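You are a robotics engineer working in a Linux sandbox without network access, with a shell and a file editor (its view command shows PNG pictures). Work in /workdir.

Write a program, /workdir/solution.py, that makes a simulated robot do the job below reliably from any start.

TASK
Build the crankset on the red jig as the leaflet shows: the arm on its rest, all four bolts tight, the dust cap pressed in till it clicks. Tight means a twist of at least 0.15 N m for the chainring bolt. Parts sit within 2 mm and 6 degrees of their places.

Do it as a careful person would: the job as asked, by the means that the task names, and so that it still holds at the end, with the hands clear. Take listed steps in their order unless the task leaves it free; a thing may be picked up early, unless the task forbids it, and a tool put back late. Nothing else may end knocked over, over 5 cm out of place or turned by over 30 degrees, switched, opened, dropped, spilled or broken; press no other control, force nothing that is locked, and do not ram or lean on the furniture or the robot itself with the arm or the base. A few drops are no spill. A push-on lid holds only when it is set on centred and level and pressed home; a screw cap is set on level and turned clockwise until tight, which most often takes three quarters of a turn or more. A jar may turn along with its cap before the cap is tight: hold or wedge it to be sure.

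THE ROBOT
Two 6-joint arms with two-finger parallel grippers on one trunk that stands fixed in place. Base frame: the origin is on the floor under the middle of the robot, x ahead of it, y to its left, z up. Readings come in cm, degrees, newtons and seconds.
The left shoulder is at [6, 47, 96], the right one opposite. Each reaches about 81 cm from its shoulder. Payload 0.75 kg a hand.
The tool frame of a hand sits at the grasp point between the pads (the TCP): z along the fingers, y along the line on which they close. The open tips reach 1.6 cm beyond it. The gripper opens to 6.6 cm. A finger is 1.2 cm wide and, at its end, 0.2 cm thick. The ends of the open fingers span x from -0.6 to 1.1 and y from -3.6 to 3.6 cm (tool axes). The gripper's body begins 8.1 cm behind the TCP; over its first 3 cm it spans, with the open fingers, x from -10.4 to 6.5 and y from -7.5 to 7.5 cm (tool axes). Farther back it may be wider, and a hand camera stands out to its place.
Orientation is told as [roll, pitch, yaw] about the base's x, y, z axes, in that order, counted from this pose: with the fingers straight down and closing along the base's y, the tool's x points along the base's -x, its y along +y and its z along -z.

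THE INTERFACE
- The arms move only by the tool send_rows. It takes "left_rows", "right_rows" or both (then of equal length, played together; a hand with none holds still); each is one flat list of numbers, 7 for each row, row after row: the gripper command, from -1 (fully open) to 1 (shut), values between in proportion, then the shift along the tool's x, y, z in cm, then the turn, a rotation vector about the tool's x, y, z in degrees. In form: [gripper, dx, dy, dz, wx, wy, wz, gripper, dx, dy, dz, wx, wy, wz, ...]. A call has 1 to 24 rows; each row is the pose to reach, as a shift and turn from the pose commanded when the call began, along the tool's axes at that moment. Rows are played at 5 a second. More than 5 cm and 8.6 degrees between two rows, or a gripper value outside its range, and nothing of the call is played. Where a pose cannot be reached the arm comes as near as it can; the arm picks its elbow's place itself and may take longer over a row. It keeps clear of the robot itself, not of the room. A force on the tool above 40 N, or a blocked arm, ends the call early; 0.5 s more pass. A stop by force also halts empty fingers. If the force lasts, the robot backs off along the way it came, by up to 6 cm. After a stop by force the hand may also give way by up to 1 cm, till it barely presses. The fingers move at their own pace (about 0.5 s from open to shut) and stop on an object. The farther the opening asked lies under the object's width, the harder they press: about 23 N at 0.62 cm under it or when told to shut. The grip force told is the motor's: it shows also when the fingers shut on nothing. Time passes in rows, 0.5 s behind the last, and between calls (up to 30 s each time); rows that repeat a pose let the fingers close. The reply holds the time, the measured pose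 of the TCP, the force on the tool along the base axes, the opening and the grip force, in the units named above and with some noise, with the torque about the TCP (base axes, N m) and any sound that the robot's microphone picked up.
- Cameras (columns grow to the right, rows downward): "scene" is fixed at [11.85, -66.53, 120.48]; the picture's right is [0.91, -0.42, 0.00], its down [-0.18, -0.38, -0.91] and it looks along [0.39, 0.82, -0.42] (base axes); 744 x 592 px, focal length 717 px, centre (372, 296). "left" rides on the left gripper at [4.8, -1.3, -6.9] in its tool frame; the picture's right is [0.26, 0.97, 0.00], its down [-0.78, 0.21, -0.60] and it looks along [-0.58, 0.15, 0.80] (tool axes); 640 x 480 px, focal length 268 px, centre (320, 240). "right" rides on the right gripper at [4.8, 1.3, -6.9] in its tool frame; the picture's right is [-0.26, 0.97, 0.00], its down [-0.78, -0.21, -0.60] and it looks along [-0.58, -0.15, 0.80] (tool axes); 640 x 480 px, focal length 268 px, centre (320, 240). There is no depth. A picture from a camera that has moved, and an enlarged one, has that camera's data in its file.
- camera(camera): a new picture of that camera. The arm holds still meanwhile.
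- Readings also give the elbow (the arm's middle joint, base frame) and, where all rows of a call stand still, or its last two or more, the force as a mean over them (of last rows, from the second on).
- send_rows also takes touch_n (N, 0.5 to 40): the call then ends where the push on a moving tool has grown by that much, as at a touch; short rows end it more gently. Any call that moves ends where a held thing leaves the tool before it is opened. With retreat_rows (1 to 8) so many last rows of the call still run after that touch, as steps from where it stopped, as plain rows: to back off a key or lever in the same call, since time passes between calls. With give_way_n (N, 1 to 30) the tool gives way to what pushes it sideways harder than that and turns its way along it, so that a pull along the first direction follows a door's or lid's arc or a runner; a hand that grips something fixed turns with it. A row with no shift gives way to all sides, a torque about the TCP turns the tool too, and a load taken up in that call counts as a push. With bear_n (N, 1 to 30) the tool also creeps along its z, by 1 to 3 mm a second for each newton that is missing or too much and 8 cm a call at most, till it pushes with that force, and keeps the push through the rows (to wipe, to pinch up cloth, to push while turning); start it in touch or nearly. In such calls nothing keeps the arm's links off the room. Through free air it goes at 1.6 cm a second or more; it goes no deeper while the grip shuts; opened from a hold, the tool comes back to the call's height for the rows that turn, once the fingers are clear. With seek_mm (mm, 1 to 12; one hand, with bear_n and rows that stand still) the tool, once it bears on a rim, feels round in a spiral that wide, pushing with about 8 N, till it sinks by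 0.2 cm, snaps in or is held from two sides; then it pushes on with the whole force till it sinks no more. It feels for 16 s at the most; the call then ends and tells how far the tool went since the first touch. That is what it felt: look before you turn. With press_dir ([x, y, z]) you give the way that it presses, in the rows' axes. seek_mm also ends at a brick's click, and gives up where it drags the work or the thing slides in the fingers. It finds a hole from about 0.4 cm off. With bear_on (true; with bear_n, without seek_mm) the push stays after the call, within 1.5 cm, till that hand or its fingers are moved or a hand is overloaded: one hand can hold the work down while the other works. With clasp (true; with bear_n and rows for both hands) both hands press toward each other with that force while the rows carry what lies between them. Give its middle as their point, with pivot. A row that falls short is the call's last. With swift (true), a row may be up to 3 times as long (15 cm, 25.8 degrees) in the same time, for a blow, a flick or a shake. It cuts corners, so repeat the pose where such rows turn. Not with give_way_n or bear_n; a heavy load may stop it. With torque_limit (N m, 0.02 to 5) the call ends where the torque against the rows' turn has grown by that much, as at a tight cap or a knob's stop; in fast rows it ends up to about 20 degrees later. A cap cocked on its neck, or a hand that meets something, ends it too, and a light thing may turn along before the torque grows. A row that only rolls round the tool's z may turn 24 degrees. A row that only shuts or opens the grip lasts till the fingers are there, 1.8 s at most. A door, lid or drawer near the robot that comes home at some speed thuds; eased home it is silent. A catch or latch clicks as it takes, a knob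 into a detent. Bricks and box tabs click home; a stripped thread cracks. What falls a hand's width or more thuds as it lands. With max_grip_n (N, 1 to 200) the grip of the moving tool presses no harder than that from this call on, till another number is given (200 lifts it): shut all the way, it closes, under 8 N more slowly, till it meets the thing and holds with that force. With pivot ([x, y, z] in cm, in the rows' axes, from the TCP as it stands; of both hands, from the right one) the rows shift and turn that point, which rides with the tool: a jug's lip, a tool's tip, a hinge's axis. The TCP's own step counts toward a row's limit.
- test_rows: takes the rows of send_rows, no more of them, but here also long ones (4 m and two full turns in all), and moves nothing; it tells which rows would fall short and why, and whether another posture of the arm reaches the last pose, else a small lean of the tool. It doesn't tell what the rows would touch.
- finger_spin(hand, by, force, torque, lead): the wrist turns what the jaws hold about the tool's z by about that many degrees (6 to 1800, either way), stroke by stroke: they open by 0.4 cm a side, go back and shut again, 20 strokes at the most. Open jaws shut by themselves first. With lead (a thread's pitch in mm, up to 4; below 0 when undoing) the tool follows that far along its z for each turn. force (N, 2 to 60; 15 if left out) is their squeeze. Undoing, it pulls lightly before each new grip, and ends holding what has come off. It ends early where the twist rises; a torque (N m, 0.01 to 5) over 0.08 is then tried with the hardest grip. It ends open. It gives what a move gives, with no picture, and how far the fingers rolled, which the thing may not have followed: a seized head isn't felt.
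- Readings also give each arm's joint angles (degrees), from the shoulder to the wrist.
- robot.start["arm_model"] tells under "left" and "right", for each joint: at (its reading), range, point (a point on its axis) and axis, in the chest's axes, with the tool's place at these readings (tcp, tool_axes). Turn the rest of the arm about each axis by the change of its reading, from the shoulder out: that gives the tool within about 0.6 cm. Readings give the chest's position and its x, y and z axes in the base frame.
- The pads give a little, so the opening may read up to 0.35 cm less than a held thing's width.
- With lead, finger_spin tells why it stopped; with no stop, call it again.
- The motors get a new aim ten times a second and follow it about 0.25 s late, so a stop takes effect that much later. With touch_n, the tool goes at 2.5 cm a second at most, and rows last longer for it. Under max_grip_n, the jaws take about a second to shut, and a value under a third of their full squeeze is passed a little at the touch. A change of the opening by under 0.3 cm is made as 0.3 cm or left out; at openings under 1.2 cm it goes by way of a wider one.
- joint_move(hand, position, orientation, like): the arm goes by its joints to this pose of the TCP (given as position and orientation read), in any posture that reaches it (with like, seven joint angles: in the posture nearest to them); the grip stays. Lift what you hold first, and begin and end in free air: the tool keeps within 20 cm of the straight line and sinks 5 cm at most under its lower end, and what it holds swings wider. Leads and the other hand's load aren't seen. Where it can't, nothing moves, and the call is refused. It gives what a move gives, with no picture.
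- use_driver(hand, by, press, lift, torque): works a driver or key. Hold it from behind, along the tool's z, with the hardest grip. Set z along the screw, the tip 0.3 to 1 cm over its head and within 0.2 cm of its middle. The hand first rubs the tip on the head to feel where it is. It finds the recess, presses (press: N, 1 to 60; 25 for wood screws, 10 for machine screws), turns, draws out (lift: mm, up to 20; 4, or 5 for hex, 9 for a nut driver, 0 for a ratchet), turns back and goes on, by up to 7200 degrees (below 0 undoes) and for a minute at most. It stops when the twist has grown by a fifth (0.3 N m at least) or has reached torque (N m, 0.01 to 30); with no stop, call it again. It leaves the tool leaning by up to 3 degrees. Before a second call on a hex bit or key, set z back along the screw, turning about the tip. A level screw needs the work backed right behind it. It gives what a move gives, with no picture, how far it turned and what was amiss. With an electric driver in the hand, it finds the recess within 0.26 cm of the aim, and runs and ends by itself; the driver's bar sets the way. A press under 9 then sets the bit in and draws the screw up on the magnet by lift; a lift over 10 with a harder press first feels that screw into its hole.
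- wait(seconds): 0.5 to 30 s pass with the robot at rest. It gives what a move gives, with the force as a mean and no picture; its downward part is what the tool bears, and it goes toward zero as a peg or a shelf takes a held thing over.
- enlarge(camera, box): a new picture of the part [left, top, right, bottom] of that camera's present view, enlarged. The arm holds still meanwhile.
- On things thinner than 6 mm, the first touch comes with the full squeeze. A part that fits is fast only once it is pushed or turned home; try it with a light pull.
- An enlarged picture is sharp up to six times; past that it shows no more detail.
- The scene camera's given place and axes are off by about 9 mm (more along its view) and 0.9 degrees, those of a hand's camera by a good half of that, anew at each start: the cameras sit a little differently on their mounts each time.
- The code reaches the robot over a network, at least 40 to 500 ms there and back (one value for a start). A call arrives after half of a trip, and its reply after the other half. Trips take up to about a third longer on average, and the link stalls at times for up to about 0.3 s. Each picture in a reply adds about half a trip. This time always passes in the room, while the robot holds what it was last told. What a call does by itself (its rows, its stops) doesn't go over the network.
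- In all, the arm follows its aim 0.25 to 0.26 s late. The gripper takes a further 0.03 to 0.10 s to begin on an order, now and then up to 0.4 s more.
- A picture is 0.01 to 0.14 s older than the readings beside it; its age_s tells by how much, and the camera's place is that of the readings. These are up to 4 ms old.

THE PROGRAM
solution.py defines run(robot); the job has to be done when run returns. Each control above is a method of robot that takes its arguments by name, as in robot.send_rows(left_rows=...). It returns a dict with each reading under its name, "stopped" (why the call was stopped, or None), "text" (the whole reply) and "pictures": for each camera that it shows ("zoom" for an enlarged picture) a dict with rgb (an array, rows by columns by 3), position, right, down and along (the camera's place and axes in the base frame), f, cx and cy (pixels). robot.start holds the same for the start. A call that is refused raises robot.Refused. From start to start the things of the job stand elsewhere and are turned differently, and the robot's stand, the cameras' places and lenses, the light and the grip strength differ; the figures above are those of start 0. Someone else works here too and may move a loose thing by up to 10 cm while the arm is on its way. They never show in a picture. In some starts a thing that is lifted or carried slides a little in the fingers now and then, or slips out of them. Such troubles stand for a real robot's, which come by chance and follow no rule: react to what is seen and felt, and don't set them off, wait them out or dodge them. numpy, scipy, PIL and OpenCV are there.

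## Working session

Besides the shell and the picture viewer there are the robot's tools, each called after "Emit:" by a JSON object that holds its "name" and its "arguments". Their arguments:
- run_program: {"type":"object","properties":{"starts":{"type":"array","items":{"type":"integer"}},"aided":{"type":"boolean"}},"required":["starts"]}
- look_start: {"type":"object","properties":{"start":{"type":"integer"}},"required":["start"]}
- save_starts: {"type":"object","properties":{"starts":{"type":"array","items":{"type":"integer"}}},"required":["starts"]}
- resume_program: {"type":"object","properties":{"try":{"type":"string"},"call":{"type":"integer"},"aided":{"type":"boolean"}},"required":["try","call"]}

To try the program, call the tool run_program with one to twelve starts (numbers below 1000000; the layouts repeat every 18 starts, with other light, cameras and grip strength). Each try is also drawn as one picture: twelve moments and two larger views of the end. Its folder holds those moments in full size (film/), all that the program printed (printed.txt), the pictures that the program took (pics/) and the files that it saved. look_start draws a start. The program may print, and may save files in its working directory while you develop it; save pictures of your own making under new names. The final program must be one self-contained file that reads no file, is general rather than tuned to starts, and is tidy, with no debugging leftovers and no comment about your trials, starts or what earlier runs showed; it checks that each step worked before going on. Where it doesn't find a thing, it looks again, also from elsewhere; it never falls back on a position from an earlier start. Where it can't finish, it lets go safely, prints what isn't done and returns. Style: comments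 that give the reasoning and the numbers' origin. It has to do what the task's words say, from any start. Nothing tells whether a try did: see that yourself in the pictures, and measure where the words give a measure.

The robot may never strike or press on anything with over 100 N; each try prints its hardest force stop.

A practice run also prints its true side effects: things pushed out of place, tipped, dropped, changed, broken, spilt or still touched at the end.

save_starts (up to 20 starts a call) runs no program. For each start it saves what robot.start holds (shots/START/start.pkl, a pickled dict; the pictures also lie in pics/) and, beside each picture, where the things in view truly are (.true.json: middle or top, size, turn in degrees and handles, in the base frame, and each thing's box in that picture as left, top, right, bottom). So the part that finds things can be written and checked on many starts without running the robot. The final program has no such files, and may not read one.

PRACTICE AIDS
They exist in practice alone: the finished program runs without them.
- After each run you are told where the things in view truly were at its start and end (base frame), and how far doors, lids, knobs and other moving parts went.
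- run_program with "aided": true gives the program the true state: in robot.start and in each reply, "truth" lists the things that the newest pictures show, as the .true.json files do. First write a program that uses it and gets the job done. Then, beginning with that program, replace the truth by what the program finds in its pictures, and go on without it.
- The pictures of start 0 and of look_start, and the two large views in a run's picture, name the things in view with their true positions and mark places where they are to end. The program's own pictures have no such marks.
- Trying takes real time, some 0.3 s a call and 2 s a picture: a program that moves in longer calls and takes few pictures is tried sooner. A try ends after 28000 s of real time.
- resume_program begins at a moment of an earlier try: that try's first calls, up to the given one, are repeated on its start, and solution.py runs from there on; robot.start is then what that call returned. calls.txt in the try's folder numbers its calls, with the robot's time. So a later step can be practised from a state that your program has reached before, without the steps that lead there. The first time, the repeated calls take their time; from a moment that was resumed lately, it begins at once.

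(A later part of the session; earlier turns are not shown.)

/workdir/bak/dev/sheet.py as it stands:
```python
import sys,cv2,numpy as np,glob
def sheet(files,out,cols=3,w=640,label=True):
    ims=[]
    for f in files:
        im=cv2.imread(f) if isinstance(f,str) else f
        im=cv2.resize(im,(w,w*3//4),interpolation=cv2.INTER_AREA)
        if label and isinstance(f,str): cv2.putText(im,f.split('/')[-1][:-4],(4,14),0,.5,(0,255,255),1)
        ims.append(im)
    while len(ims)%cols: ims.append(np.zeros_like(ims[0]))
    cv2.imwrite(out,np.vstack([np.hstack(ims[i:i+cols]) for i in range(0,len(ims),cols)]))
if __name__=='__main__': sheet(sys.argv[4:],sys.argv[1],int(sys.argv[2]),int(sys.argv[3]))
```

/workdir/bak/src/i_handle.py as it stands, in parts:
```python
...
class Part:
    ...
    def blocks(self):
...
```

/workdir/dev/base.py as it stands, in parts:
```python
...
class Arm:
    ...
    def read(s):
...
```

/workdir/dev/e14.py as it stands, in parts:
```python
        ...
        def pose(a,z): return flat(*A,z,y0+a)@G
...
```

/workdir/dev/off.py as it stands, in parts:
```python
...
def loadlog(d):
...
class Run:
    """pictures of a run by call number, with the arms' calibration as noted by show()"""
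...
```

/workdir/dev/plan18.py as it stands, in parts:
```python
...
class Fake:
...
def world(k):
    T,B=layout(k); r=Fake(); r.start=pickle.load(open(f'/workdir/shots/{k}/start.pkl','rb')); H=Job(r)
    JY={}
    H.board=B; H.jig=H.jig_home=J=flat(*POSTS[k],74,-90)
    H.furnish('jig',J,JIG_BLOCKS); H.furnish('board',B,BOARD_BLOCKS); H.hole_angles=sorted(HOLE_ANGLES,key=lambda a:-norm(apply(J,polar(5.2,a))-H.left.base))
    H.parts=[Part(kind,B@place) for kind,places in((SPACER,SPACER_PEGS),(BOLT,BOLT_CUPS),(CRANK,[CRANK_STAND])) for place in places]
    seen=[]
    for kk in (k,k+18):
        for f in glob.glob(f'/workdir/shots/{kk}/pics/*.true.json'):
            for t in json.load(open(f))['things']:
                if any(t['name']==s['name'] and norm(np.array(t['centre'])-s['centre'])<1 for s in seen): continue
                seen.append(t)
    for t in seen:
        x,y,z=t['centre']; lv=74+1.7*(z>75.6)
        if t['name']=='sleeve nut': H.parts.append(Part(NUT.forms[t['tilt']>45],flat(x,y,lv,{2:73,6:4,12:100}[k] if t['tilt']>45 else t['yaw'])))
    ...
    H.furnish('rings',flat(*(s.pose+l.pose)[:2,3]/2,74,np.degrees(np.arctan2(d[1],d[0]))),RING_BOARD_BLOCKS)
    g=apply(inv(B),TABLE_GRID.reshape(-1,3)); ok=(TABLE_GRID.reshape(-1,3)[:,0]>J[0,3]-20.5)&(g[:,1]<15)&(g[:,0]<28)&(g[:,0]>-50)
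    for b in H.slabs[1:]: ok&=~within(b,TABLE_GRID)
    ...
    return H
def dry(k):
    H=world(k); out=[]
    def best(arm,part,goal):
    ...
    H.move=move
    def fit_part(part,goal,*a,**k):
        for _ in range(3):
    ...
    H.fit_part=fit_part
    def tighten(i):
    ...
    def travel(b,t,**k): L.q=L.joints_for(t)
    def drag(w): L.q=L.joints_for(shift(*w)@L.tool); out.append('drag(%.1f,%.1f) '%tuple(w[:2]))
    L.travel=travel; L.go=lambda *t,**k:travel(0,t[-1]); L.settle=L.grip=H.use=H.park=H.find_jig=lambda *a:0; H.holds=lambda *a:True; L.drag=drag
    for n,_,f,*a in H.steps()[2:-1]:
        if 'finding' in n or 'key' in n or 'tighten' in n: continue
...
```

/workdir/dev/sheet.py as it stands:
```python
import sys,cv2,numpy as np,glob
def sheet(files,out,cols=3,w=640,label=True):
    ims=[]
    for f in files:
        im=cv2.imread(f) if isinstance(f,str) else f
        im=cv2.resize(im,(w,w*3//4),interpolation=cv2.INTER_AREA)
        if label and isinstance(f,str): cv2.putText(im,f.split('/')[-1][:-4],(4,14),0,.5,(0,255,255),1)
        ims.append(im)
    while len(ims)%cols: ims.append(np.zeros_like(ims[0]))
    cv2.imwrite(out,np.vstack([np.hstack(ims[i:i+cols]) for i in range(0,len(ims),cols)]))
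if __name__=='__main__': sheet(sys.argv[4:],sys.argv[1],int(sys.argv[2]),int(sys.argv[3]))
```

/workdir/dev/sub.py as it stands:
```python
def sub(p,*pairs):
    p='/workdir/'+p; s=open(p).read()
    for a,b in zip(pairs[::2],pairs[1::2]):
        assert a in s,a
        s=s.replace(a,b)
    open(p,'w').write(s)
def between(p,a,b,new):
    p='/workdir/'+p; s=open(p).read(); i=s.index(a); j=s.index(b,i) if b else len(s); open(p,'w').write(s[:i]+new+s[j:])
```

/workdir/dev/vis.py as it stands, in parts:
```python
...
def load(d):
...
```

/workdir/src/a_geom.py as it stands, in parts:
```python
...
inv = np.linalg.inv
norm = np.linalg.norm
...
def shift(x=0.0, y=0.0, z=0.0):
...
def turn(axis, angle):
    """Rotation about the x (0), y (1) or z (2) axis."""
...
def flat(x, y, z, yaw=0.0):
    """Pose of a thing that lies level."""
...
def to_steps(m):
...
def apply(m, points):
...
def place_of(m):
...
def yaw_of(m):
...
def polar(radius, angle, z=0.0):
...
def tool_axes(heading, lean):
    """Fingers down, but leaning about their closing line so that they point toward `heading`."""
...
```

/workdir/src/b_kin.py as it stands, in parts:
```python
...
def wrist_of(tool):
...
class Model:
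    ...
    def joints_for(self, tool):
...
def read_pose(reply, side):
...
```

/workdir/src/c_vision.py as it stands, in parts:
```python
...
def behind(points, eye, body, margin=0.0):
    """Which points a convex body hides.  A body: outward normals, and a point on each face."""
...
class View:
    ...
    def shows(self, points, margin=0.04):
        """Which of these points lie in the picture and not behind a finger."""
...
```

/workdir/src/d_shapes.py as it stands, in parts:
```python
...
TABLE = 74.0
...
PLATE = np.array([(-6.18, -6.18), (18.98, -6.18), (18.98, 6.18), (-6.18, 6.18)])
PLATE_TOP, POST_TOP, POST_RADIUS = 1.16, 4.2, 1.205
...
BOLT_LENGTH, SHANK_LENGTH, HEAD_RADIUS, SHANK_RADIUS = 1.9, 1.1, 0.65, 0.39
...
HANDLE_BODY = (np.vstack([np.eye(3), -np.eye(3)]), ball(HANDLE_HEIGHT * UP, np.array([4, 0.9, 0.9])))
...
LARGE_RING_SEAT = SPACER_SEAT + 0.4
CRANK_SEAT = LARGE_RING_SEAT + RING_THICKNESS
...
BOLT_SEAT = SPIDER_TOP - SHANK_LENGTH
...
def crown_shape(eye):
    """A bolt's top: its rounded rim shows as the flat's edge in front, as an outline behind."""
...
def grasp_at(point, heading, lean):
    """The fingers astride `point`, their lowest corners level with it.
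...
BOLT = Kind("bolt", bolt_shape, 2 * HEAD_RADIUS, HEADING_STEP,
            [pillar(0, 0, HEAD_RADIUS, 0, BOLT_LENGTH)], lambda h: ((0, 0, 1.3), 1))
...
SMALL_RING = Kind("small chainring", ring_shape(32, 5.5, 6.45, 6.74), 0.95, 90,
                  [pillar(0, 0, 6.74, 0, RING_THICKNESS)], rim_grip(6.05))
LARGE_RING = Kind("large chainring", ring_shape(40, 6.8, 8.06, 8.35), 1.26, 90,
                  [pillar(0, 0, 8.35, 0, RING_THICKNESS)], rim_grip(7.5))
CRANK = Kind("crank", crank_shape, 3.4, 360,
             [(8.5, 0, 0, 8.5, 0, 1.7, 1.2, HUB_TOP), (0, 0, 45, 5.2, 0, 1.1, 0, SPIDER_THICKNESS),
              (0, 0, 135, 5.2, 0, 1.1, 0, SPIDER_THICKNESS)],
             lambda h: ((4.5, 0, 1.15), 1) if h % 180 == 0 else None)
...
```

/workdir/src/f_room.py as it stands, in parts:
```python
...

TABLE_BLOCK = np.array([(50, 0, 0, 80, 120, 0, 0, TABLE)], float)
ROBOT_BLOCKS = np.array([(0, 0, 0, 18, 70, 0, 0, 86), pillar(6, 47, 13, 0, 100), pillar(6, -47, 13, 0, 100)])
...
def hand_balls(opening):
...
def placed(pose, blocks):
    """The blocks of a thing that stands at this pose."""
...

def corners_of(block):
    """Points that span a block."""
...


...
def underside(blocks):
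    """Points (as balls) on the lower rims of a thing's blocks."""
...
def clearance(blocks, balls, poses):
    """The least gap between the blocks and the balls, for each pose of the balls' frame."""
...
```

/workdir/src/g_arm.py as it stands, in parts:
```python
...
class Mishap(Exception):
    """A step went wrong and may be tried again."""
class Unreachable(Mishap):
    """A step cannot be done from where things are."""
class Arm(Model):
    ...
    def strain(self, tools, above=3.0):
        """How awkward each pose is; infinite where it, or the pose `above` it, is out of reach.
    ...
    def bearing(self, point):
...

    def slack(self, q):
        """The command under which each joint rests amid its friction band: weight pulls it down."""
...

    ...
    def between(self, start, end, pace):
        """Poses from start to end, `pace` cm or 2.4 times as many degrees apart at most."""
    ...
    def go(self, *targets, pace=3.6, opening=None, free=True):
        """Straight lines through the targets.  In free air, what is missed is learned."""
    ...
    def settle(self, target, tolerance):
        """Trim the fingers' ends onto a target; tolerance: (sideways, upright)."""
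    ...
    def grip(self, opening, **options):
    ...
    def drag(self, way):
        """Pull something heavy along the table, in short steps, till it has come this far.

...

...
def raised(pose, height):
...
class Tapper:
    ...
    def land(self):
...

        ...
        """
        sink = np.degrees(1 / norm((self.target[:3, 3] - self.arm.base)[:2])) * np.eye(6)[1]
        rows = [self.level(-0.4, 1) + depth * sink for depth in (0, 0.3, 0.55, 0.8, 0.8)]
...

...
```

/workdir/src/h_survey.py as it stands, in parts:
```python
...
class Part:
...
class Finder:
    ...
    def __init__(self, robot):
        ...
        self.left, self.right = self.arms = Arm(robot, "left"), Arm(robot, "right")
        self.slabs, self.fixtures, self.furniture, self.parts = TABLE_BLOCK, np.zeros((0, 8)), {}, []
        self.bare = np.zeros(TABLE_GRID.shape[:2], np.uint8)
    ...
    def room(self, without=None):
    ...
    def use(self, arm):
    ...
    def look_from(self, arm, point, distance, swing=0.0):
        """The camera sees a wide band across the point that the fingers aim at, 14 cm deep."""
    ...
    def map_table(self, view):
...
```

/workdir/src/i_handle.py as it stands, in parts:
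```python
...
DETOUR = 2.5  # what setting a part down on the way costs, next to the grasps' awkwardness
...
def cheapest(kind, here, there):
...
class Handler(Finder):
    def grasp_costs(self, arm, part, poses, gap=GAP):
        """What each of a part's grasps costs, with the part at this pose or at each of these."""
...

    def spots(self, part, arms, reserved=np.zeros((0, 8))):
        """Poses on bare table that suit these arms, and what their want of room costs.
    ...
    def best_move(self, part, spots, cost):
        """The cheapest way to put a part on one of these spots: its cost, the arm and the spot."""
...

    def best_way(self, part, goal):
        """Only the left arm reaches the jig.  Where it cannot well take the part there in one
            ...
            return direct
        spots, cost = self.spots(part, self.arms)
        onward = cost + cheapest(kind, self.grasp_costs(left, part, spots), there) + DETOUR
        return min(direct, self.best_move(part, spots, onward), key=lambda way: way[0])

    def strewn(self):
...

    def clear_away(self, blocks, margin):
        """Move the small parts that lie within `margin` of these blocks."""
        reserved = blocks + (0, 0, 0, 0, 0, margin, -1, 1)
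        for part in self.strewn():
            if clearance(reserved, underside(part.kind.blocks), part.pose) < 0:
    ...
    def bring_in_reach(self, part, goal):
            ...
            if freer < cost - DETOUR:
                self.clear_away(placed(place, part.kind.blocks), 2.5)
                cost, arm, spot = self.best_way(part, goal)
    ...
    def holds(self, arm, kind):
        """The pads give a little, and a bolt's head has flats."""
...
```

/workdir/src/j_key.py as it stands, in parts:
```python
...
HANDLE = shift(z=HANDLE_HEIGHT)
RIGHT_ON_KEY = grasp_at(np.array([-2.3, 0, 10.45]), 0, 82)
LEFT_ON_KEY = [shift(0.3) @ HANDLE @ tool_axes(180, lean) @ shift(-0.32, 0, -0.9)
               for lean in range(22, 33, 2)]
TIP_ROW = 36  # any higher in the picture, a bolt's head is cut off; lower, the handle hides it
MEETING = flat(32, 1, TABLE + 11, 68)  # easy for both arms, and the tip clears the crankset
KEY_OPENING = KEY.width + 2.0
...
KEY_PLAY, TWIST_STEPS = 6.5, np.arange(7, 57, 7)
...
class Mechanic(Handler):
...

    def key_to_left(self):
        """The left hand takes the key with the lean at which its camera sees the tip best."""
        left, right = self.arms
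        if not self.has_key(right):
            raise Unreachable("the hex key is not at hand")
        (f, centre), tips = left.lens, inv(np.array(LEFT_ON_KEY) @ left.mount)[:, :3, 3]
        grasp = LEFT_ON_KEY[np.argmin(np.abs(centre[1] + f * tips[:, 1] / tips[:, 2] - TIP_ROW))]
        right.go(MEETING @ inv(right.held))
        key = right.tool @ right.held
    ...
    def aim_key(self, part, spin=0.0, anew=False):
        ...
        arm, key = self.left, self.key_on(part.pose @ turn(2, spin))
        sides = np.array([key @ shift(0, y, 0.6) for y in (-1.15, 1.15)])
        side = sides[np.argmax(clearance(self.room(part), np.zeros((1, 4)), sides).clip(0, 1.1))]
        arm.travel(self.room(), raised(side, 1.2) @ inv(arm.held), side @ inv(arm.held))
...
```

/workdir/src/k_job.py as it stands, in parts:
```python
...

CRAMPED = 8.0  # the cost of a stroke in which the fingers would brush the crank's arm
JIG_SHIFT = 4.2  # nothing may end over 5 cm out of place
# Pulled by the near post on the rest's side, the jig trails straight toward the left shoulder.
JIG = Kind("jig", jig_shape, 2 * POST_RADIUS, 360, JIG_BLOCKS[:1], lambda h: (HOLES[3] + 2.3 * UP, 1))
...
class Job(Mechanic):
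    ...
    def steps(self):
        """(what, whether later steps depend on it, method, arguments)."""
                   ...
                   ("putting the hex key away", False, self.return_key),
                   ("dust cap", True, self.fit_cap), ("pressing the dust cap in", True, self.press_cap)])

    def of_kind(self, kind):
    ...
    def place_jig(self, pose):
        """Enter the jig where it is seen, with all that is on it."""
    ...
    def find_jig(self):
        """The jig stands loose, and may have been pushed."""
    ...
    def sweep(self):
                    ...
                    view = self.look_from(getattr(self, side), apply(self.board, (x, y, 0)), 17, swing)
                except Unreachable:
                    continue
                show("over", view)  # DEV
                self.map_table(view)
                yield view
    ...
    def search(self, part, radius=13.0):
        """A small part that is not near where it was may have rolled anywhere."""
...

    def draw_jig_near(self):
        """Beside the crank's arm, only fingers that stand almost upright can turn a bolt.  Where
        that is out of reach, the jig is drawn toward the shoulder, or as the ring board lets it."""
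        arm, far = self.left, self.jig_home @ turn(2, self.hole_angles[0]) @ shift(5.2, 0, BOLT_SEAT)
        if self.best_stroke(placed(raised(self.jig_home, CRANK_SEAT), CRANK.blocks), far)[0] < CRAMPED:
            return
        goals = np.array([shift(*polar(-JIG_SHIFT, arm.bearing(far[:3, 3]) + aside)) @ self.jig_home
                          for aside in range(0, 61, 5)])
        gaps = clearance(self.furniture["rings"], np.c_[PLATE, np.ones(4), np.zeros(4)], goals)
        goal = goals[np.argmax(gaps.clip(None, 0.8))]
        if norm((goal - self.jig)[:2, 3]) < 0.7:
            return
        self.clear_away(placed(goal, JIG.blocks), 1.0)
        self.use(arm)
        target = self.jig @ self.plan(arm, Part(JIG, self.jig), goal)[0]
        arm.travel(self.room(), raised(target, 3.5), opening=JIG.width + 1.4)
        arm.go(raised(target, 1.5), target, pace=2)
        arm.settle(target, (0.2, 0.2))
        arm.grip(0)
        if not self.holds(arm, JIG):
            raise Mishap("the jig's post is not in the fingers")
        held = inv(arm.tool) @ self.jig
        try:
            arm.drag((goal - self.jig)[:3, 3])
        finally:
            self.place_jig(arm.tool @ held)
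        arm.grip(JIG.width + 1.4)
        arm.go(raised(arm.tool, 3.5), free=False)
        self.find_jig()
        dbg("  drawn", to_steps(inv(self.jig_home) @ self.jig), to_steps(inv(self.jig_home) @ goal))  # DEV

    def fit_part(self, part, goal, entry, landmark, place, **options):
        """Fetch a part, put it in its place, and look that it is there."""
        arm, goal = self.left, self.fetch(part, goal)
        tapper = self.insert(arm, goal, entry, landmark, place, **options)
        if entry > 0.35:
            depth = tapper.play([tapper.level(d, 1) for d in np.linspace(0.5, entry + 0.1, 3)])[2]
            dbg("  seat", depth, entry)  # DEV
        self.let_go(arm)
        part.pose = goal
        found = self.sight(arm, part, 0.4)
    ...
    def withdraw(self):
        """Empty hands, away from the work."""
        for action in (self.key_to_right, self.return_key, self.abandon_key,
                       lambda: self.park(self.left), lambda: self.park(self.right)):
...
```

```bash
cd /workdir; cat > /tmp/w.py <<'E'
__name__='x'
exec(open('/workdir/dev/plan18.py').read())
fs=[]
for k in range(36):
    p=pickle.load(open(f'shots/{k}/start.pkl','rb'))['pictures']['left']; fs.append((p['f'],p['cy']))
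print(np.percentile(fs,(0,10,50,90,100),axis=0).T)
for d in sorted(glob.glob('runs/03[0-4]_start*')+glob.glob('runs/029_start*')):
    try: N=pickle.load(open(d+'/notes.pkl','rb')); f=open(d+'/log.pk','rb'); p=pickle.load(f)[2]['pictures']['left']
    except Exception: continue
    s=[n for n in N if n[0]=='show' and n[3]=='left']
    if not s: continue
    m=s[-1][5]; tips=inv(np.array(LEFT_ON_KEY)@m)[:,:3,3]; J=[n for n in N if n[0]=='show' and n[1]=='cross'][0][7][0]
    print(d[5:],round(p['f']),np.round(p['cy']-.5+p['f']*tips[:,1]/tips[:,2]),J[:2,3],round(yaw_of(J)))
H=world(8); L=H.left
for r in np.arange(58,67,1.):
    far=shift(*(L.base*(1,1,0)+polar(r,-35,74+BOLT_SEAT))); ks=[]
    for g in LEFT_ON_KEY:
        w=[]
        for ph in range(0,60,5):
            keys=[far@flat(0,0,BOLT_LENGTH,y+ph) for y in range(0,360,60)]
            t=np.array([[k@turn(2,-a)@g for a in (0,*TWIST_STEPS)] for k in keys]); c=np.maximum.accumulate(L.strain(t,1.0),1)
            w.append(np.isfinite(c).sum(1).max()*7-7)
        ks.append('%d-%d'%(min(w),max(w)))
    print(r,*ks)
E
python3 /tmp/w.py
```

```text
[[267.7 267.7 267.7 267.7 267.7]
 [240.  240.  240.  240.  240. ]]
029_start38 268 [55. 47. 40. 32. 23. 15.] [58.43 26.54] -90
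029_start42 268 [65. 57. 50. 42. 34. 26.] [47.97  6.47] -90
029_start46 268 [72. 65. 58. 51. 44. 36.] [52.41  6.3 ] -90
029_start47 268 [49. 41. 33. 25. 17.  8.] [48.82 16.83] -90
033_start38 268 [55. 47. 39. 31. 23. 14.] [58.49 26.51] -90
033_start42 268 [64. 57. 50. 42. 34. 26.] [47.99  6.45] -90
033_start48 268 [65. 58. 50. 43. 35. 27.] [48.4   6.61] -91
033_start51 268 [76. 69. 62. 56. 49. 41.] [59.34 21.6 ] -91
034_start17 268 [58. 51. 43. 36. 28. 20.] [58.47 21.56] -90
034_start3 268 [49. 41. 33. 25. 16.  7.] [52.18 21.58] -89
034_start4 268 [58. 50. 43. 35. 28. 19.] [53.11 11.7 ] -90
034_start9 268 [64. 56. 49. 41. 33. 25.] [47.8 11.4] -90
58.0 56-56 56-56 56-56 56-56 56-56 56-56
59.0 56-56 56-56 56-56 56-56 56-56 56-56
60.0 56-56 56-56 56-56 56-56 56-56 56-56
61.0 42-56 56-56 56-56 56-56 56-56 56-56
62.0 28-56 35-56 42-56 49-56 56-56 56-56
63.0 7-56 14-56 28-56 35-56 42-56 42-56
64.0 -7-28 -7-49 14-56 21-56 28-56 35-56
65.0 -7--7 -7-21 -7-42 0-56 14-56 21-56
66.0 -7--7 -7--7 -7--7 -7-28 -7-49 7-56
```

```bash
cd /workdir; cat > /tmp/w.py <<'E'
__name__='x'
exec(open('/workdir/dev/plan18.py').read())
if sys.argv[1]=='a':
    JIG_SHIFT=10.0; dry(8); JIG_SHIFT=9.0; dry(8)
else:
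    CRAMPED=0
    for k in (14,15,17): dry(k)
E
(timeout 400 python3 /tmp/w.py a > /tmp/a.txt 2>&1 &); timeout 400 python3 /tmp/w.py b; cat /tmp/a.txt; timeout 300 python3 dev/plan18.py 14 15 17
```

```text
14 DR:drag(-3.7,2.0) SL:l1/10 l0/5 l3/25 r2/15>l0/5 SM:l0/0 SP:r1/20>l1/15 r1/15>l0/5 r1/15>l0/5 r1/15>l0/5 LA:l0/0 CR:r6/35>Cl1/5 
     BO:l2/20 [50/15 c4.1] l3/30 [150/5 c1.9] l3/30 [70/0 c2.5] r1/20>l0/5 [150/0 c1.5] DU:l1/20 
15 DR:drag(-3.7,2.0) SL:l1/15 r1/15>l0/5 r2/15>l0/5 r6/35>l0/0 SM:l0/0 SP:r1/20>l1/15 r1/15>l0/5 r1/15>l0/5 r1/15>l0/5 LA:l0/0 CR:r4/25>Cl1/5 
     BO:l2/20 [50/15 c4.1] l2/25 [150/5 c1.9] l3/25 [70/0 c2.5] r1/20>l0/5 [150/0 c1.5] DU:r1/15>Dl0/5 
17 DR:drag(-3.7,2.0) SL:l3/30 r0/10>l1/15 r0/10>l1/15 r2/20>l0/5 SM:l0/0 SP:r0/10>l1/15 r0/10>l1/15 r1/15>l0/10 r1/15>l0/10 LA:l0/5 CR:r6/35>Cl1/5 
     BO:l4/30 [50/15 c4.1] r1/20>l0/10 [150/5 c1.9] r1/15>l0/10 [70/0 c2.5] r1/15>l0/10 [150/0 c1.5] DU:l0/5 
 8 DR:r2/20>Ddrag(-9.2,3.9) SL:r1/20>l1/20 r0/10>l2/25 XXX r7/40>l0/5 SM:l1/20 SP:r0/10>l2/25 r1/15>l1/20 r1/15>l1/20 r1/15>l1/20 LA:l0/10 CR:XXX 
     BO:r0/10>l1/25 [70/30 c3.7] r1/15>l1/20 [100/20 c2.5] r1/15>l1/20 [100/10 c2.0] r1/20>l1/15 [150/0 c1.5] DU:r1/15>Dl1/20 
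 8 DR:r2/20>Ddrag(-8.3,3.5) SL:r1/20>l2/25 r0/10>l2/25 XXX r7/40>l0/5 SM:l1/15 SP:r0/10>l2/25 r1/15>l1/20 r1/15>l1/20 r1/15>l1/20 LA:l0/10 CR:XXX 
     BO:r0/10>l2/25 [70/30 c4.0] r1/15>l1/20 [100/20 c2.8] r1/15>l1/20 [100/15 c2.2] r1/20>l1/15 [150/0 c1.5] DU:r0/10>Dl1/25 
14 DR:SL:l2/20 l1/15 l3/25 r2/15>l0/5 SM:l0/5 SP:r1/20>l2/20 r1/15>l1/15 r1/15>l0/10 r1/15>l0/5 LA:l0/5 CR:r6/40>Cl4/20 
     BO:l2/25 [40/20 c6.6] l3/30 [70/20 c2.9] l3/30 [70/10 c2.7] r1/20>l0/5 [150/0 c1.5] DU:l1/20 
      34s
15 DR:SL:l2/20 r1/15>l1/15 r2/15>l0/10 r6/35>l0/0 SM:l0/5 SP:r1/20>l2/20 r1/15>l1/15 r1/15>l0/10 r1/15>l0/5 LA:l0/5 CR:r4/30>Cl3/20 
     BO:l2/25 [40/20 c6.6] l2/30 [70/20 c2.9] l3/30 [70/10 c2.7] r1/20>l0/5 [150/0 c1.5] DU:r1/15>Dl1/15 
      41s
17 DR:SL:l3/30 r0/10>l1/15 r0/10>l1/15 r2/20>l0/5 SM:l0/5 SP:r0/5>l1/25 r0/10>l1/15 r1/15>l0/10 r1/15>l0/10 LA:l0/5 CR:l0/5>Dr5/25>Cl3/20 
     BO:l4/30 [40/20 c6.6] r1/20>l1/15 [70/20 c2.9] r1/15>l0/10 [70/10 c2.7] r1/15>l0/10 [150/0 c1.5] DU:l1/10 
      48s
```

```bash
cd /workdir; for d in 028_start10 029_start46 033_start48 033_start42; do echo $d; grep -B1 "drag " runs/$d/dbg.txt | cut -c1-130 | sed -n '1,4p;12,14p'; done; python3 - <<'E'
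exec(open('dev/off.py').read())
for d,c in (('034_start4',62),('029_start46',52),('028_start10',52)):
    L=loadlog('runs/'+d); r=L[c][2]; print(d,r['left_position'],r['left_orientation'],r['left_contact_force'],r['left_joint angles'], norm(wrist_of(read_pose(r,'left'))-(6,47,96)))
    if d[2]=='4':
        for c in range(56,76):
            r=L[c][2]
            if 'left_position' in r: print(c,r['left_position'],r['left_contact_force'])
E
```

```text
028_start10
[46 71 2m]      tap [ 0.11  0.14 -0.05] 0.083
[48 72 2m]    drag [-0.26  0.25 -0.01 -0.14] [0. 0. 0. 0. 0. 0.] [21.2, -21.2, -8.2]
[49 73 2m]    drag [-0.44  0.43 -0.03 -0.08] [-0.    0.    0.07 -0.01  0.14  0.04] [26.0, -25.6, -12.4]
[50 74 2m]    drag [-0.38  0.33 -0.02  0.15] [-0.01  0.    0.16 -0.02  0.41  0.07] [25.7, -26.4, -13.0]
[58 81 3m]    drag [-0.28  0.05 -0.07 -0.49] [-0.17  0.    0.55 -0.1   1.4  -0.05] [22.5, -22.6, -10.8]
[59 82 3m]    drag [-0.2  -0.02 -0.06 -0.58] [-0.19  0.    0.64 -0.13  1.4   0.05] [23.4, -21.9, -9.5]
029_start46
[48 70 2m]      tap [0.52 0.1  0.49] -0.055
[50 72 2m]    drag [-0.27  0.25 -0.02 -0.1 ] [0. 0. 0. 0. 0. 0.] [22.0, -22.1, -11.1]
[51 73 2m]    drag [-0.36  0.3  -0.05 -0.25] [-0.01  0.    0.04  0.01  0.18  0.01] [25.6, -25.7, -13.4]
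[52 74 2m]    drag [-0.32  0.25 -0.03  0.09] [-0.01  0.    0.07 -0.06  0.42  0.12] [24.6, -26.6, -16.7]
[60 80 2m]    drag [-0.28  0.06 -0.07 -0.43] [-0.1   0.    0.52 -0.31  1.27  0.69] [24.1, -23.6, -11.3]
[61 81 2m]    drag [-0.2   0.01 -0.06 -0.38] [-0.13  0.    0.58 -0.31  1.32  0.75] [24.1, -24.8, -12.0]
033_start48
[51 102 2m]      tap [ 0.03  0.2  -0.7 ] -0.075
[53 105 2m]    drag [-0.25  0.26 -0.01 -0.16] [0. 0. 0. 0. 0. 0.] [19.5, -21.7, -10.7]
[54 106 2m]    drag [-0.45  0.45 -0.05 -0.08] [0.   0.   0.03 0.   0.18 0.01] [22.5, -24.5, -12.1]
[55 107 3m]    drag [-0.37  0.38 -0.04  0.24] [ 0.01  0.    0.13 -0.    0.42  0.01] [22.1, -25.0, -12.3]
[63 117 3m]    drag [-0.13  0.04 -0.13 -0.1 ] [-0.08  0.    0.37  0.22  1.47 -0.52] [21.6, -22.2, -11.7]
[64 118 3m]    drag [-0.17  0.12 -0.11 -0.21] [-0.08  0.    0.37  0.19  1.51 -0.49] [22.1, -22.0, -12.0]
[65 119 3m]    drag [-0.21  0.09 -0.13 -0.21] [-0.08  0.    0.45  0.12  1.49 -0.4 ] [20.2, -22.7, -9.7]
033_start42
[45 68 2m]      tap [-0.55  0.01  0.93] 0.285
[47 70 2m]    drag [-0.35  0.17  0.   -0.  ] [0. 0. 0. 0. 0. 0.] [16.1, -17.0, -8.5]
[48 71 2m]    drag [-0.63  0.31 -0.02  0.07] [-0.03  0.    0.17 -0.    0.01 -0.02] [21.6, -22.2, -11.3]
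[49 72 2m]    drag [-0.66  0.21 -0.04 -0.02] [-0.07  0.    0.38 -0.03  0.12 -0.07] [23.0, -22.2, -10.9]
[57 78 2m]    drag [-0.72 -0.4  -0.09 -0.6 ] [-0.91  0.    0.7  -0.28  1.31 -0.34] [25.3, -21.1, -11.6]
[58 78 2m]    drag [-0.75 -0.42 -0.09 -0.7 ] [-1.07  0.    0.73 -0.3   1.36 -0.37] [24.7, -20.4, -9.9]
[59 79 2m]    drag [-0.8  -0.43 -0.09 -0.78] [-1.23  0.    0.74 -0.35  1.44 -0.36] [24.5, -20.9, -11.2]
034_start4 [49.26, 8.09, 77.83] [-0.3, -15.2, -38.0] [26.0, -23.1, -12.8] [42.3, 48.8, 0.0, 69.4, -1.2, 46.7, 4.8] 52.96587807530424
57 [49.47, 7.88, 81.65] [-11.2, 10.8, 1.5]
58 [49.18, 8.02, 77.85] [-0.1, -0.9, 3.8]
59 [49.3, 7.99, 77.85] [-1.6, 2.0, 3.3]
60 [49.33, 8.02, 77.84] [-6.3, 5.3, 4.8]
61 [49.29, 8.04, 77.84] [20.1, -18.6, -9.3]
62 [49.26, 8.09, 77.83] [26.0, -23.1, -12.8]
63 [48.85, 8.39, 77.85] [21.9, -20.4, -14.3]
64 [48.47, 8.73, 77.86] [23.8, -21.4, -13.2]
65 [48.16, 8.96, 77.86] [22.3, -20.7, -13.4]
66 [47.9, 9.18, 77.86] [25.5, -22.2, -12.9]
67 [47.72, 9.35, 77.87] [23.4, -21.2, -14.7]
68 [47.26, 9.72, 77.88] [24.6, -22.4, -12.3]
69 [47.04, 9.92, 77.88] [25.4, -21.8, -11.1]
70 [46.7, 10.19, 77.89] [23.5, -21.8, -13.2]
71 [46.47, 10.36, 77.91] [24.3, -21.6, -11.1]
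72 [46.18, 10.6, 77.92] [25.7, -21.0, -11.8]
73 [46.18, 10.59, 77.92] [0.6, -0.4, -6.9]
74 [46.22, 10.62, 77.91] [0.9, -0.8, 0.4]
75 [46.27, 10.55, 81.41] [1.5, 0.0, -7.8]
029_start46 [48.8, 3.55, 77.92] [-0.6, -20.6, -40.0] [24.6, -26.6, -16.7] [45.9, 51.4, 0.0, 65.2, -2.2, 42.9, 7.1] 53.98095677325588
028_start10 [48.27, 4.1, 78.13] [-0.5, -20.9, -40.6] [22.2, -22.9, -14.1] [45.9, 49.5, 0.0, 68.7, -2.1, 41.1, 6.5] 53.120232758145775
```

```bash
cd /workdir; cat > /tmp/w.py <<'E'
exec(open('/workdir/dev/off.py').read())
for d in ('034_start3','034_start9','033_start51'):
    N=pickle.load(open('runs/'+d+'/notes.pkl','rb')); m=[n for n in N if n[0]=='show' and n[3]=='left'][-1][5]
    for g,lean in zip(LEFT_ON_KEY,range(22,33,2)):
        cam=g@m; eye=cam[:3,3]
        pr=lambda P:(lambda p:np.array([319.5,239.5])+267.7*p[:,:2]/p[:,2:])(apply(inv(cam),np.reshape(P,(-1,3))))
        o=[]
        for back in (0,.3,.6,.9):
            for y in (-1.15,1.15):
                P=crown_shape(eye-(-back,-y,-2.5))[:,:3]+(-back,-y,-2.5); u=pr(P)
                o.append('%d/%d'%((u[:,1]<3).sum(),behind(P,eye,HANDLE_BODY).sum()))
            o.append('|')
        print(d,lean,pr([0,0,0])[0].round(),'px/cm %.0f'%(pr([-1,0,0])-pr([0,0,0]))[0,1],'handle',pr([4,0,10.0])[0].round(),pr([4,0,11.8])[0].round(),*o)
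E
python3 /tmp/w.py
```

```text
034_start3 22 [332.  49.] px/cm 19 handle [355.  61.] [354. 109.] 0/2 0/13 | 0/8 0/28 | 0/14 0/43 | 0/19 0/58 |
034_start3 24 [334.  41.] px/cm 20 handle [356.  63.] [353. 115.] 0/0 0/0 | 0/0 0/0 | 0/4 0/20 | 0/11 0/34 |
034_start3 26 [336.  33.] px/cm 20 handle [356.  64.] [352. 121.] 0/0 0/0 | 0/0 0/0 | 0/0 0/0 | 0/0 0/8 |
034_start3 28 [338.  25.] px/cm 21 handle [356.  66.] [351. 127.] 18/0 0/0 | 0/0 0/0 | 0/0 0/0 | 0/0 0/0 |
034_start3 30 [340.  16.] px/cm 21 handle [356.  69.] [350. 134.] 37/0 2/0 | 23/0 0/0 | 8/0 0/0 | 0/0 0/0 |
034_start3 32 [343.   7.] px/cm 22 handle [357.  72.] [349. 141.] 57/0 26/0 | 40/0 8/0 | 29/0 0/0 | 12/0 0/0 |
034_start9 22 [339.  64.] px/cm 18 handle [366.  96.] [366. 147.] 0/0 0/0 | 0/0 0/0 | 0/0 0/0 | 0/0 0/0 |
034_start9 24 [341.  56.] px/cm 18 handle [367.  98.] [366. 152.] 0/0 0/0 | 0/0 0/0 | 0/0 0/0 | 0/0 0/0 |
034_start9 26 [343.  49.] px/cm 19 handle [367. 100.] [365. 158.] 0/0 0/0 | 0/0 0/0 | 0/0 0/0 | 0/0 0/0 |
034_start9 28 [345.  41.] px/cm 19 handle [368. 103.] [364. 164.] 0/0 0/0 | 0/0 0/0 | 0/0 0/0 | 0/0 0/0 |
034_start9 30 [348.  33.] px/cm 20 handle [368. 106.] [363. 170.] 0/0 0/0 | 0/0 0/0 | 0/0 0/0 | 0/0 0/0 |
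034_start9 32 [350.  25.] px/cm 20 handle [368. 109.] [362. 177.] 20/0 0/0 | 2/0 0/0 | 0/0 0/0 | 0/0 0/0 |
033_start51 22 [338.  76.] px/cm 16 handle [357. 117.] [355. 162.] 0/0 0/0 | 0/0 0/0 | 0/0 0/0 | 0/0 0/0 |
033_start51 24 [340.  69.] px/cm 16 handle [358. 119.] [355. 167.] 0/0 0/0 | 0/0 0/0 | 0/0 0/0 | 0/0 0/0 |
033_start51 26 [342.  62.] px/cm 17 handle [358. 121.] [354. 171.] 0/0 0/0 | 0/0 0/0 | 0/0 0/0 | 0/0 0/0 |
033_start51 28 [344.  56.] px/cm 17 handle [358. 123.] [353. 176.] 0/0 0/0 | 0/0 0/0 | 0/0 0/0 | 0/0 0/0 |
033_start51 30 [346.  49.] px/cm 17 handle [358. 126.] [352. 182.] 0/0 0/0 | 0/0 0/0 | 0/0 0/0 | 0/0 0/0 |
033_start51 32 [348.  41.] px/cm 18 handle [358. 129.] [352. 187.] 0/0 0/0 | 0/0 0/0 | 0/0 0/0 | 0/0 0/0 |
```

```bash
cd /workdir; python3 - <<'E'
exec(open('dev/sub.py').read())
sub('src/j_key.py','''LEFT_ON_KEY = [shift(0.3) @ HANDLE @ tool_axes(180, lean) @ shift(-0.32, 0, -0.9)
               for lean in range(22, 33, 2)]
TIP_ROW = 36  # any higher in the picture, a bolt's head is cut off; lower, the handle hides it
''','''LEFT_ON_KEY = np.array([shift(0.3) @ HANDLE @ tool_axes(180, lean) @ shift(-0.32, 0, -0.9)
                        for lean in range(22, 33, 2)])
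KEY_REACH = 62 + 0.5 * np.arange(6)  # how far from the shoulder each of these turns a bolt with ease
TIP_ROW = 36  # any higher in the picture, a bolt's head is cut off; lower, the handle hides it
ROWS_A_CM = 20
''','''    def key_to_left(self):
        """The left hand takes the key with the lean at which its camera sees the tip best."""
''','''    def tip_row(self, grasp):
        """Where in the left hand's picture the key's tip shows."""
        (f, centre), tip = self.left.lens, inv(grasp @ self.left.mount)[..., :3, 3]
        return centre[1] + f * tip[..., 1] / tip[..., 2]

    def key_to_left(self):
        """The left hand leans as lets its camera see the tip best, or more if a bolt is far."""
''','''        (f, centre), tips = left.lens, inv(np.array(LEFT_ON_KEY) @ left.mount)[:, :3, 3]
        grasp = LEFT_ON_KEY[np.argmin(np.abs(centre[1] + f * tips[:, 1] / tips[:, 2] - TIP_ROW))]
''','''        reach = max(left.reach(part.pose[:3, 3]) for part in self.parts if part.fitted and part.kind is BOLT)
        grasp = LEFT_ON_KEY[max(np.argmin(np.abs(self.tip_row(LEFT_ON_KEY) - TIP_ROW)),
                                np.searchsorted(KEY_REACH[:-1], reach))]
        dbg("  key reach", reach, self.tip_row(grasp))  # DEV
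''','''        sides = np.array([key @ shift(0, y, 0.6) for y in (-1.15, 1.15)])
''','''        back = np.clip((TIP_ROW - self.tip_row(inv(arm.held))) / ROWS_A_CM, 0, 1)
        sides = np.array([key @ shift(back, y, 0.6) for y in (-1.15, 1.15)])
''')
sub('src/g_arm.py','''    def slack(self, q):''','''    def reach(self, point):
        return norm((point - self.base)[:2])

    def slack(self, q):''','np.degrees(1 / norm((self.target[:3, 3] - self.arm.base)[:2]))','np.degrees(1 / self.arm.reach(self.target[:3, 3]))',
'"""Pull something heavy along the table','"""Pull or push something heavy along the table')
sub('src/i_handle.py','''    def spots(self, part, arms, reserved=np.zeros((0, 8))):''','''    def spots(self, part, arms, reserved=NO_BLOCKS):''',
'''    def best_way(self, part, goal):''','''    def best_detour(self, part, there, arms, reserved=NO_BLOCKS):
        """The cheapest move to a spot from which the left hand takes a part on to its place."""
        spots, cost = self.spots(part, arms, reserved)
        onward = cheapest(part.kind, self.grasp_costs(self.left, part, spots), there)
        return self.best_move(part, spots, cost + onward + DETOUR)

    def best_way(self, part, goal):''',
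'''        spots, cost = self.spots(part, self.arms)
        onward = cost + cheapest(kind, self.grasp_costs(left, part, spots), there) + DETOUR
        return min(direct, self.best_move(part, spots, onward), key=lambda way: way[0])
''','''        return min(direct, self.best_detour(part, there, self.arms), key=lambda way: way[0])
''','''    def clear_away(self, blocks, margin):
        """Move the small parts that lie within `margin` of these blocks."""
        reserved = blocks + (0, 0, 0, 0, 0, margin, -1, 1)
''','''    def clear_away(self, reserved):
        """Move the small parts that lie within these blocks."""
''','self.clear_away(placed(place, part.kind.blocks), 2.5)','self.clear_away(widened(placed(place, part.kind.blocks), 2.5))')
sub('src/f_room.py','''TABLE_BLOCK =''','''NO_BLOCKS = np.zeros((0, 8))
TABLE_BLOCK =''','''def corners_of(block):''','''def widened(blocks, margin):
    return blocks + (0, 0, 0, 0, 0, margin, -2, 2)


def corners_of(block):''')
sub('src/h_survey.py','TABLE_BLOCK, np.zeros((0, 8)), {}','TABLE_BLOCK, NO_BLOCKS, {}','''                except Unreachable:
                    continue
                if kind.small:''','''                except Unreachable:
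                    continue
                self.map_table(view)
                if kind.small:''')
sub('src/k_job.py','''CRAMPED = 8.0  # the cost of a stroke in which the fingers would brush the crank's arm
JIG_SHIFT = 4.2  # nothing may end over 5 cm out of place
''','''JIG_SHIFT = 4.2  # nothing may end over 5 cm out of place
''','''("pressing the dust cap in", True, self.press_cap)])''','''("pressing the dust cap in", False, self.press_cap),
                   ("pushing the jig back", False, self.push_jig_back)])''',
'(self.key_to_right, self.return_key, self.abandon_key,','(self.key_to_right, self.return_key, self.abandon_key, self.push_jig_back,')
between('src/k_job.py','    def draw_jig_near','    def fit_part','''    def draw_jig_near(self):
        """The hex key has to stand upright, and so nearly do fingers that turn a bolt beside the
        crank's arm.  Where the farthest bolt is too far for that, the jig is drawn toward the
        shoulder, or as the ring board lets it; if it can be helped, so little that it may stay."""
        arm, far = self.left, apply(self.jig_home, polar(5.2, self.hole_angles[0]))
        if arm.reach(far) < KEY_REACH[0]:
            return
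        way = JIG_SHIFT if arm.reach(far) - JIG_SHIFT < KEY_REACH[-1] else arm.reach(far) - KEY_REACH[0]
        moves = polar(-way, arm.bearing(far) + np.arange(0, 61, 5))
        gaps = clearance(self.furniture["rings"], np.c_[PLATE, np.ones(4), np.zeros(4)],
                         [shift(*move) @ self.jig_home for move in moves])
        move = moves[np.argmax(gaps.clip(None, 0.8))]
        goal = shift(*move) @ self.jig_home
        if norm((goal - self.jig)[:2, 3]) < 0.7:
            return
        swept = widened(np.vstack([placed(shift(*(-back * move)) @ goal, JIG.blocks)
                                   for back in (0, 0.3, 0.6)]), 1.0)
        if way > JIG_SHIFT:
            self.shelve_crank(raised(goal, CRANK_SEAT), swept)
        self.clear_away(swept)
        self.use(arm)
        # The joints' friction reads as some 30 N on a long arm, so the hand leans to shorten it.
        tools = self.jig @ JIG.grasps
        cost = (self.grasp_costs(arm, Part(JIG, self.jig), self.jig)
                + ((norm(wrist_of(tools) - arm.base, axis=-1) - 48).clip(0) / 3) ** 2)
        if not np.isfinite(cost.min()):
            raise Unreachable("the jig's post cannot be reached")
        target = tools[np.unravel_index(np.argmin(cost), cost.shape)]
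        dbg("  post", np.array(np.unravel_index(np.argmin(cost), cost.shape)) * (10, 5), cost.min(), norm(wrist_of(target) - arm.base))  # DEV
        arm.travel(self.room(), raised(target, 3.5), opening=JIG.width + 1.4)
        arm.go(raised(target, 1.5), target, pace=2)
        arm.settle(target, (0.2, 0.2))
        arm.grip(0)
        if not self.holds(arm, JIG):
            raise Mishap("the jig's post is not in the fingers")
        self.slide_jig((goal - self.jig)[:3, 3])
        arm.grip(JIG.width + 1.4)
        arm.go(raised(arm.tool, 3.5), free=False)
        self.find_jig()
        dbg("  drawn", to_steps(inv(self.jig_home) @ self.jig), to_steps(inv(self.jig_home) @ goal))  # DEV

    def slide_jig(self, way):
        held = inv(self.left.tool) @ self.jig
        try:
            self.left.drag(way)
        finally:
            self.place_jig(self.left.tool @ held)

    def shelve_crank(self, goal, swept):
        """A jig that is drawn far covers the only ground where the crank can change hands.  So
        the left hand gets the crank first, and lays it down to the side."""
        crank = self.of_kind(CRANK)[0]
        if crank.lost:
            self.search(crank)
        if crank.pose[2, 3] > TABLE + 1:
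            self.bring_in_reach(crank, goal)
        if clearance(swept, underside(CRANK.blocks), crank.pose) < 0:
            there = self.grasp_costs(self.left, crank, goal)
            cost, arm, spot = self.best_detour(crank, there, [self.left], swept)
            dbg("  shelve", cost, spot[:3, 3], yaw_of(spot))  # DEV
            if not np.isfinite(cost):
                raise Unreachable("the crank cannot be laid aside")
            self.move(arm, crank, spot)

    def push_jig_back(self):
        """The open fingers push on the plate's near side, clear of the rings.  The jig keeps its
        heading as long as its weight, some 5 cm along the plate, lies ahead between them."""
        arm = self.left
        if self.jig is None or norm((self.jig - self.jig_home)[:2, 3]) < JIG_SHIFT + 0.4:
            return
        self.use(arm)
        self.find_jig()
        x, y, _ = place_of(inv(self.jig) @ self.jig_home)
        target = self.jig @ grasp_at(np.array([7.0, PLATE[0, 1] - 0.6, 0.3]), 90, 45)
        arm.travel(self.room(), raised(shift(*polar(-1.5, yaw_of(self.jig) + 90)) @ target, 3), opening=6.6)
        arm.go(shift(*polar(-1.5, yaw_of(self.jig) + 90)) @ target, target, pace=1.0, free=False)
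        self.slide_jig(self.jig[:3, :3] @ (np.clip(x, -0.2 * y, 0.2 * y), y, 0))
        arm.go(arm.tool @ shift(z=-2), arm.tool @ shift(z=-6), free=False)
        self.find_jig()
        dbg("  pushed", to_steps(inv(self.jig_home) @ self.jig))  # DEV
        if norm((self.jig - self.jig_home)[:2, 3]) > JIG_SHIFT + 0.4:
            raise Mishap("the jig is not back in its place")

''')
sub('dev/plan18.py','(g[:,0]>-50)','(g[:,0]>-84)',"H.steps()[2:-1]","H.steps()[2:-2]")
E
sed -i 's/^def dry(k):/def dry(k,H=None):/; s/    H=world(k); out=\[\]/    H=H or world(k); out=[]/' dev/plan18.py
cat > /tmp/w.py <<'E'
__name__='x'
exec(open('/workdir/dev/plan18.py').read())
def dbg(*a):
    if a[0].strip() in('shelve','post','clear','way') and (a[0].strip()!='way' or V): print(*a)
V=0
for k in map(int,sys.argv[1:]):
    H=world(k); dry(k,H)
    if k==8:
        t=H.jig@grasp_at(np.array([7.0,PLATE[0,1]-.6,.3]),90,45)
        H.parts=[p for p in H.parts]; print('clear',[round(float(clearance(H.room(),hand_balls(6.6)[i:i+1],t)),1) for i in range(34)],H.left.strain(t),H.left.joints_for(t),H.left.strain(shift(9.5,-1.9)@t),norm(wrist_of(shift(9.5,-1.9)@t)-H.left.base))
        print(apply(inv(H.jig)@t,[(-.15,3.3,1.6),(.8,3.3,1.6),(-.15,-3.3,1.6)]))
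E
(timeout 400 python3 /tmp/w.py 10 4 14 > /tmp/a.txt 2>&1 &); timeout 400 python3 /tmp/w.py 8; sleep 45; cat /tmp/a.txt
```

```text
  shelve 7.575373652096806 [45.84 43.35 74.  ] -75.00000000000003
  clear dust cap 2.0305389673875016 right [ 53. -49.  74.]
  clear sleeve nut 2.106934077262964 right [ 47. -47.  74.]
  post [40 40] 6.581893133547572 53.34255220468395
 8 DR:r6/35>Cl1/10>Cr2/20>Dr2/20>drag(-9.5,4.0) SL:r1/10>l2/25 r0/10>l2/25 r4/30>l0/10 r7/40>l0/5 SM:l1/0 SP:r0/10>l2/25 r1/15>l1/20 r1/15>l1/20 r1/15>l1/20 LA:l0/10 CR:l3/15 
     BO:r0/10>l2/25 [40/20 c6.5] r1/20>l1/15 [100/15 c2.5] r1/15>l1/20 [70/10 c2.9] r1/20>l1/15 [150/0 c1.5] DU:r1/15>Dl1/20 
  post [40 30] 3.2600659732004145 51.651458428392324
10 DR:drag(-3.2,2.8) SL:l1/25 r0/5>l1/10 r1/5>l0/10 r0/5>l0/10 SM:l0/0 SP:r0/5>l2/20 r0/5>l1/15 r0/5>l0/10 r0/5>l0/10 LA:l0/0 CR:r1/0>Cl2/20 
     BO:r0/5>l3/20 [30/20 c8.3] r0/5>l1/15 [100/15 c2.4] r0/5>l1/10 [70/20 c3.3] r0/10>l0/5 [150/0 c1.5] DU:l1/20 Traceback (most recent call last):
  File "/tmp/w.py", line 10, in <module>
    H.parts=[p for p in H.parts]; print('clear',[round(float(clearance(H.room(),hand_balls(6.6)[i:i+1],t)),1) for i in range(34)],H.left.strain(t),H.left.joints_for(t),H.left.strain(shift(9.5,-1.9)@t),norm(wrist_of(shift(9.5,-1.9)@t)-H.left.base))
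                                                             ~~~~~~~~~^^^^^^^^^^^^^^^^^^^^^^^^^^^^^^^^^^^
  File "/workdir/src/f_room.py", line 83, in clearance
    low, high = p.reshape(-1, 3).min(0), p.reshape(-1, 3).max(0)
                ~~~~~~~~~~~~~~~~~~~~^^^
    return umr_minimum(a, axis, None, out, keepdims, initial, where)
ValueError: zero-size array to reduction operation minimum which has no identity
```

```bash
cd /workdir; cat /tmp/a.txt | tail -7; python3 - <<'E'
exec(open('dev/sub.py').read())
sub('src/k_job.py','''            there = self.grasp_costs(self.left, crank, goal)
''','''            self.map_table(self.look_from(self.left, apply(self.jig_home, (-28, -15, 0)), 20))
            there = self.grasp_costs(self.left, crank, goal)
''')
sub('dev/plan18.py',"H.park=H.find_jig=","H.park=H.look_from=H.map_table=H.find_jig=")
E
cat > /tmp/w.py <<'E'
__name__='x'
exec(open('/workdir/dev/plan18.py').read())
H=world(8); J=shift(-9.2,4)@H.jig; H.place_jig(J)
H.parts=[Part(SMALL_RING,raised(J,POST_TOP)),Part(LARGE_RING,raised(J,LARGE_RING_SEAT)),Part(CRANK,raised(J,CRANK_SEAT))]
for lean in (35,40,45):
    t=H.jig@grasp_at(np.array([7.0,PLATE[0,1]-.6,.3]),90,lean); B=hand_balls(6.6)
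    print(lean,'clear',[round(float(clearance(H.room(),B[i:i+1],t)),1) for i in range(len(B))],H.left.strain(t),H.left.joints_for(t),H.left.strain(shift(9.5,-1.9)@t),norm(wrist_of(shift(9.5,-1.9)@t)-H.left.base))
    print(apply(inv(H.jig)@t,[(-.15,3.3,1.6),(.8,3.3,1.6),(-.15,-3.3,1.6)]))
for d in ('020_start26',):
    R=Run(d); print([(s[1],s[2],s[3]) for s in R.shows if s[1] in('over','large')])
E
python3 /tmp/w.py; ls -d runs/*start8 runs/*start26 runs/*start44
```

```text
  post [40 30] 3.2600659732004145 51.651458428392324
10 DR:drag(-3.2,2.8) SL:l1/25 r0/5>l1/10 r1/5>l0/10 r0/5>l0/10 SM:l0/0 SP:r0/5>l2/20 r0/5>l1/15 r0/5>l0/10 r0/5>l0/10 LA:l0/0 CR:r1/0>Cl2/20 
     BO:r0/5>l3/20 [30/20 c8.3] r0/5>l1/15 [100/15 c2.4] r0/5>l1/10 [70/20 c3.3] r0/10>l0/5 [150/0 c1.5] DU:l1/20 
  post [50 25] 1.7460890163448226 49.81222099163578
 4 DR:drag(-3.3,2.6) SL:r0/0>l1/15 r0/5>l0/10 r0/0>l1/10 r3/15>l0/0 SM:l0/0 SP:r0/0>l1/15 r0/5>l0/10 r0/5>l0/10 r0/10>l0/5 LA:l0/0 CR:r2/20>Cl1/15 
     BO:r0/0>l1/15 [50/10 c5.4] r0/5>l0/10 [150/5 c1.9] r0/5>l0/10 [70/0 c2.7] r0/5>l0/10 [150/0 c1.5] DU:l1/20 
35 clear [0.1, 0.4, 0.4, 0.8, 1.0, -0.6, -0.8, 0.1, 0.4, 0.4, 0.8, 1.0, 2.0, 3.4, 6.1, 4.9, 3.2, 2.2, 1.8, 8.0, 7.1, 4.9, 4.6, 6.8, 6.8, 5.5, 5.1, 3.3, 3.3, 5.1, 6.1, 11.4, 14.3] 1.1956356874742284 [-52.99  46.46  85.07  50.    36.72 -91.07] 1.1338450699738936 56.06101411410667
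[[ 3.7  -6.21  0.84]
 [ 3.7  -6.99  0.3 ]
 [10.3  -6.21  0.84]]
40 clear [0.1, 0.4, 0.5, 0.7, 1.1, -0.3, -0.5, 0.1, 0.4, 0.5, 0.7, 1.1, 2.0, 3.3, 5.7, 5.7, 3.5, 2.4, 2.0, 8.7, 8.7, 5.0, 4.7, 6.1, 6.1, 6.1, 5.4, 2.5, 2.5, 5.9, 8.1, 10.5, 12.5] 1.6275525542713045 [ -54.44   46.64   87.53   61.07   36.69 -102.4 ] 1.0872402504695362 55.12001276809011
[[ 3.7  -6.22  0.91]
 [ 3.7  -6.95  0.3 ]
 [10.3  -6.22  0.91]]
45 clear [0.2, 0.4, 0.5, 0.7, 1.2, -0.0, -0.1, 0.2, 0.4, 0.5, 0.7, 1.2, 1.9, 3.0, 5.2, 5.2, 3.8, 2.6, 2.2, 8.2, 8.2, 5.2, 4.8, 5.4, 5.4, 5.4, 5.4, 1.7, 1.7, 6.6, 7.4, 9.5, 10.8] 2.104062575735675 [ -55.84   47.23   89.53   71.55   38.08 -113.21] 1.3371340398841123 54.30423603897385
[[ 3.7  -6.25  0.97]
 [ 3.7  -6.92  0.3 ]
 [10.3  -6.25  0.97]]
[('over', 13, 'left'), ('over', 15, 'left'), ('over', 17, 'left'), ('over', 19, 'left'), ('over', 31, 'right'), ('over', 33, 'right'), ('over', 35, 'right'), ('over', 37, 'right')]
runs/006_start8
runs/020_start26ls: cannot access 'runs/*start44': No such file or directory
```

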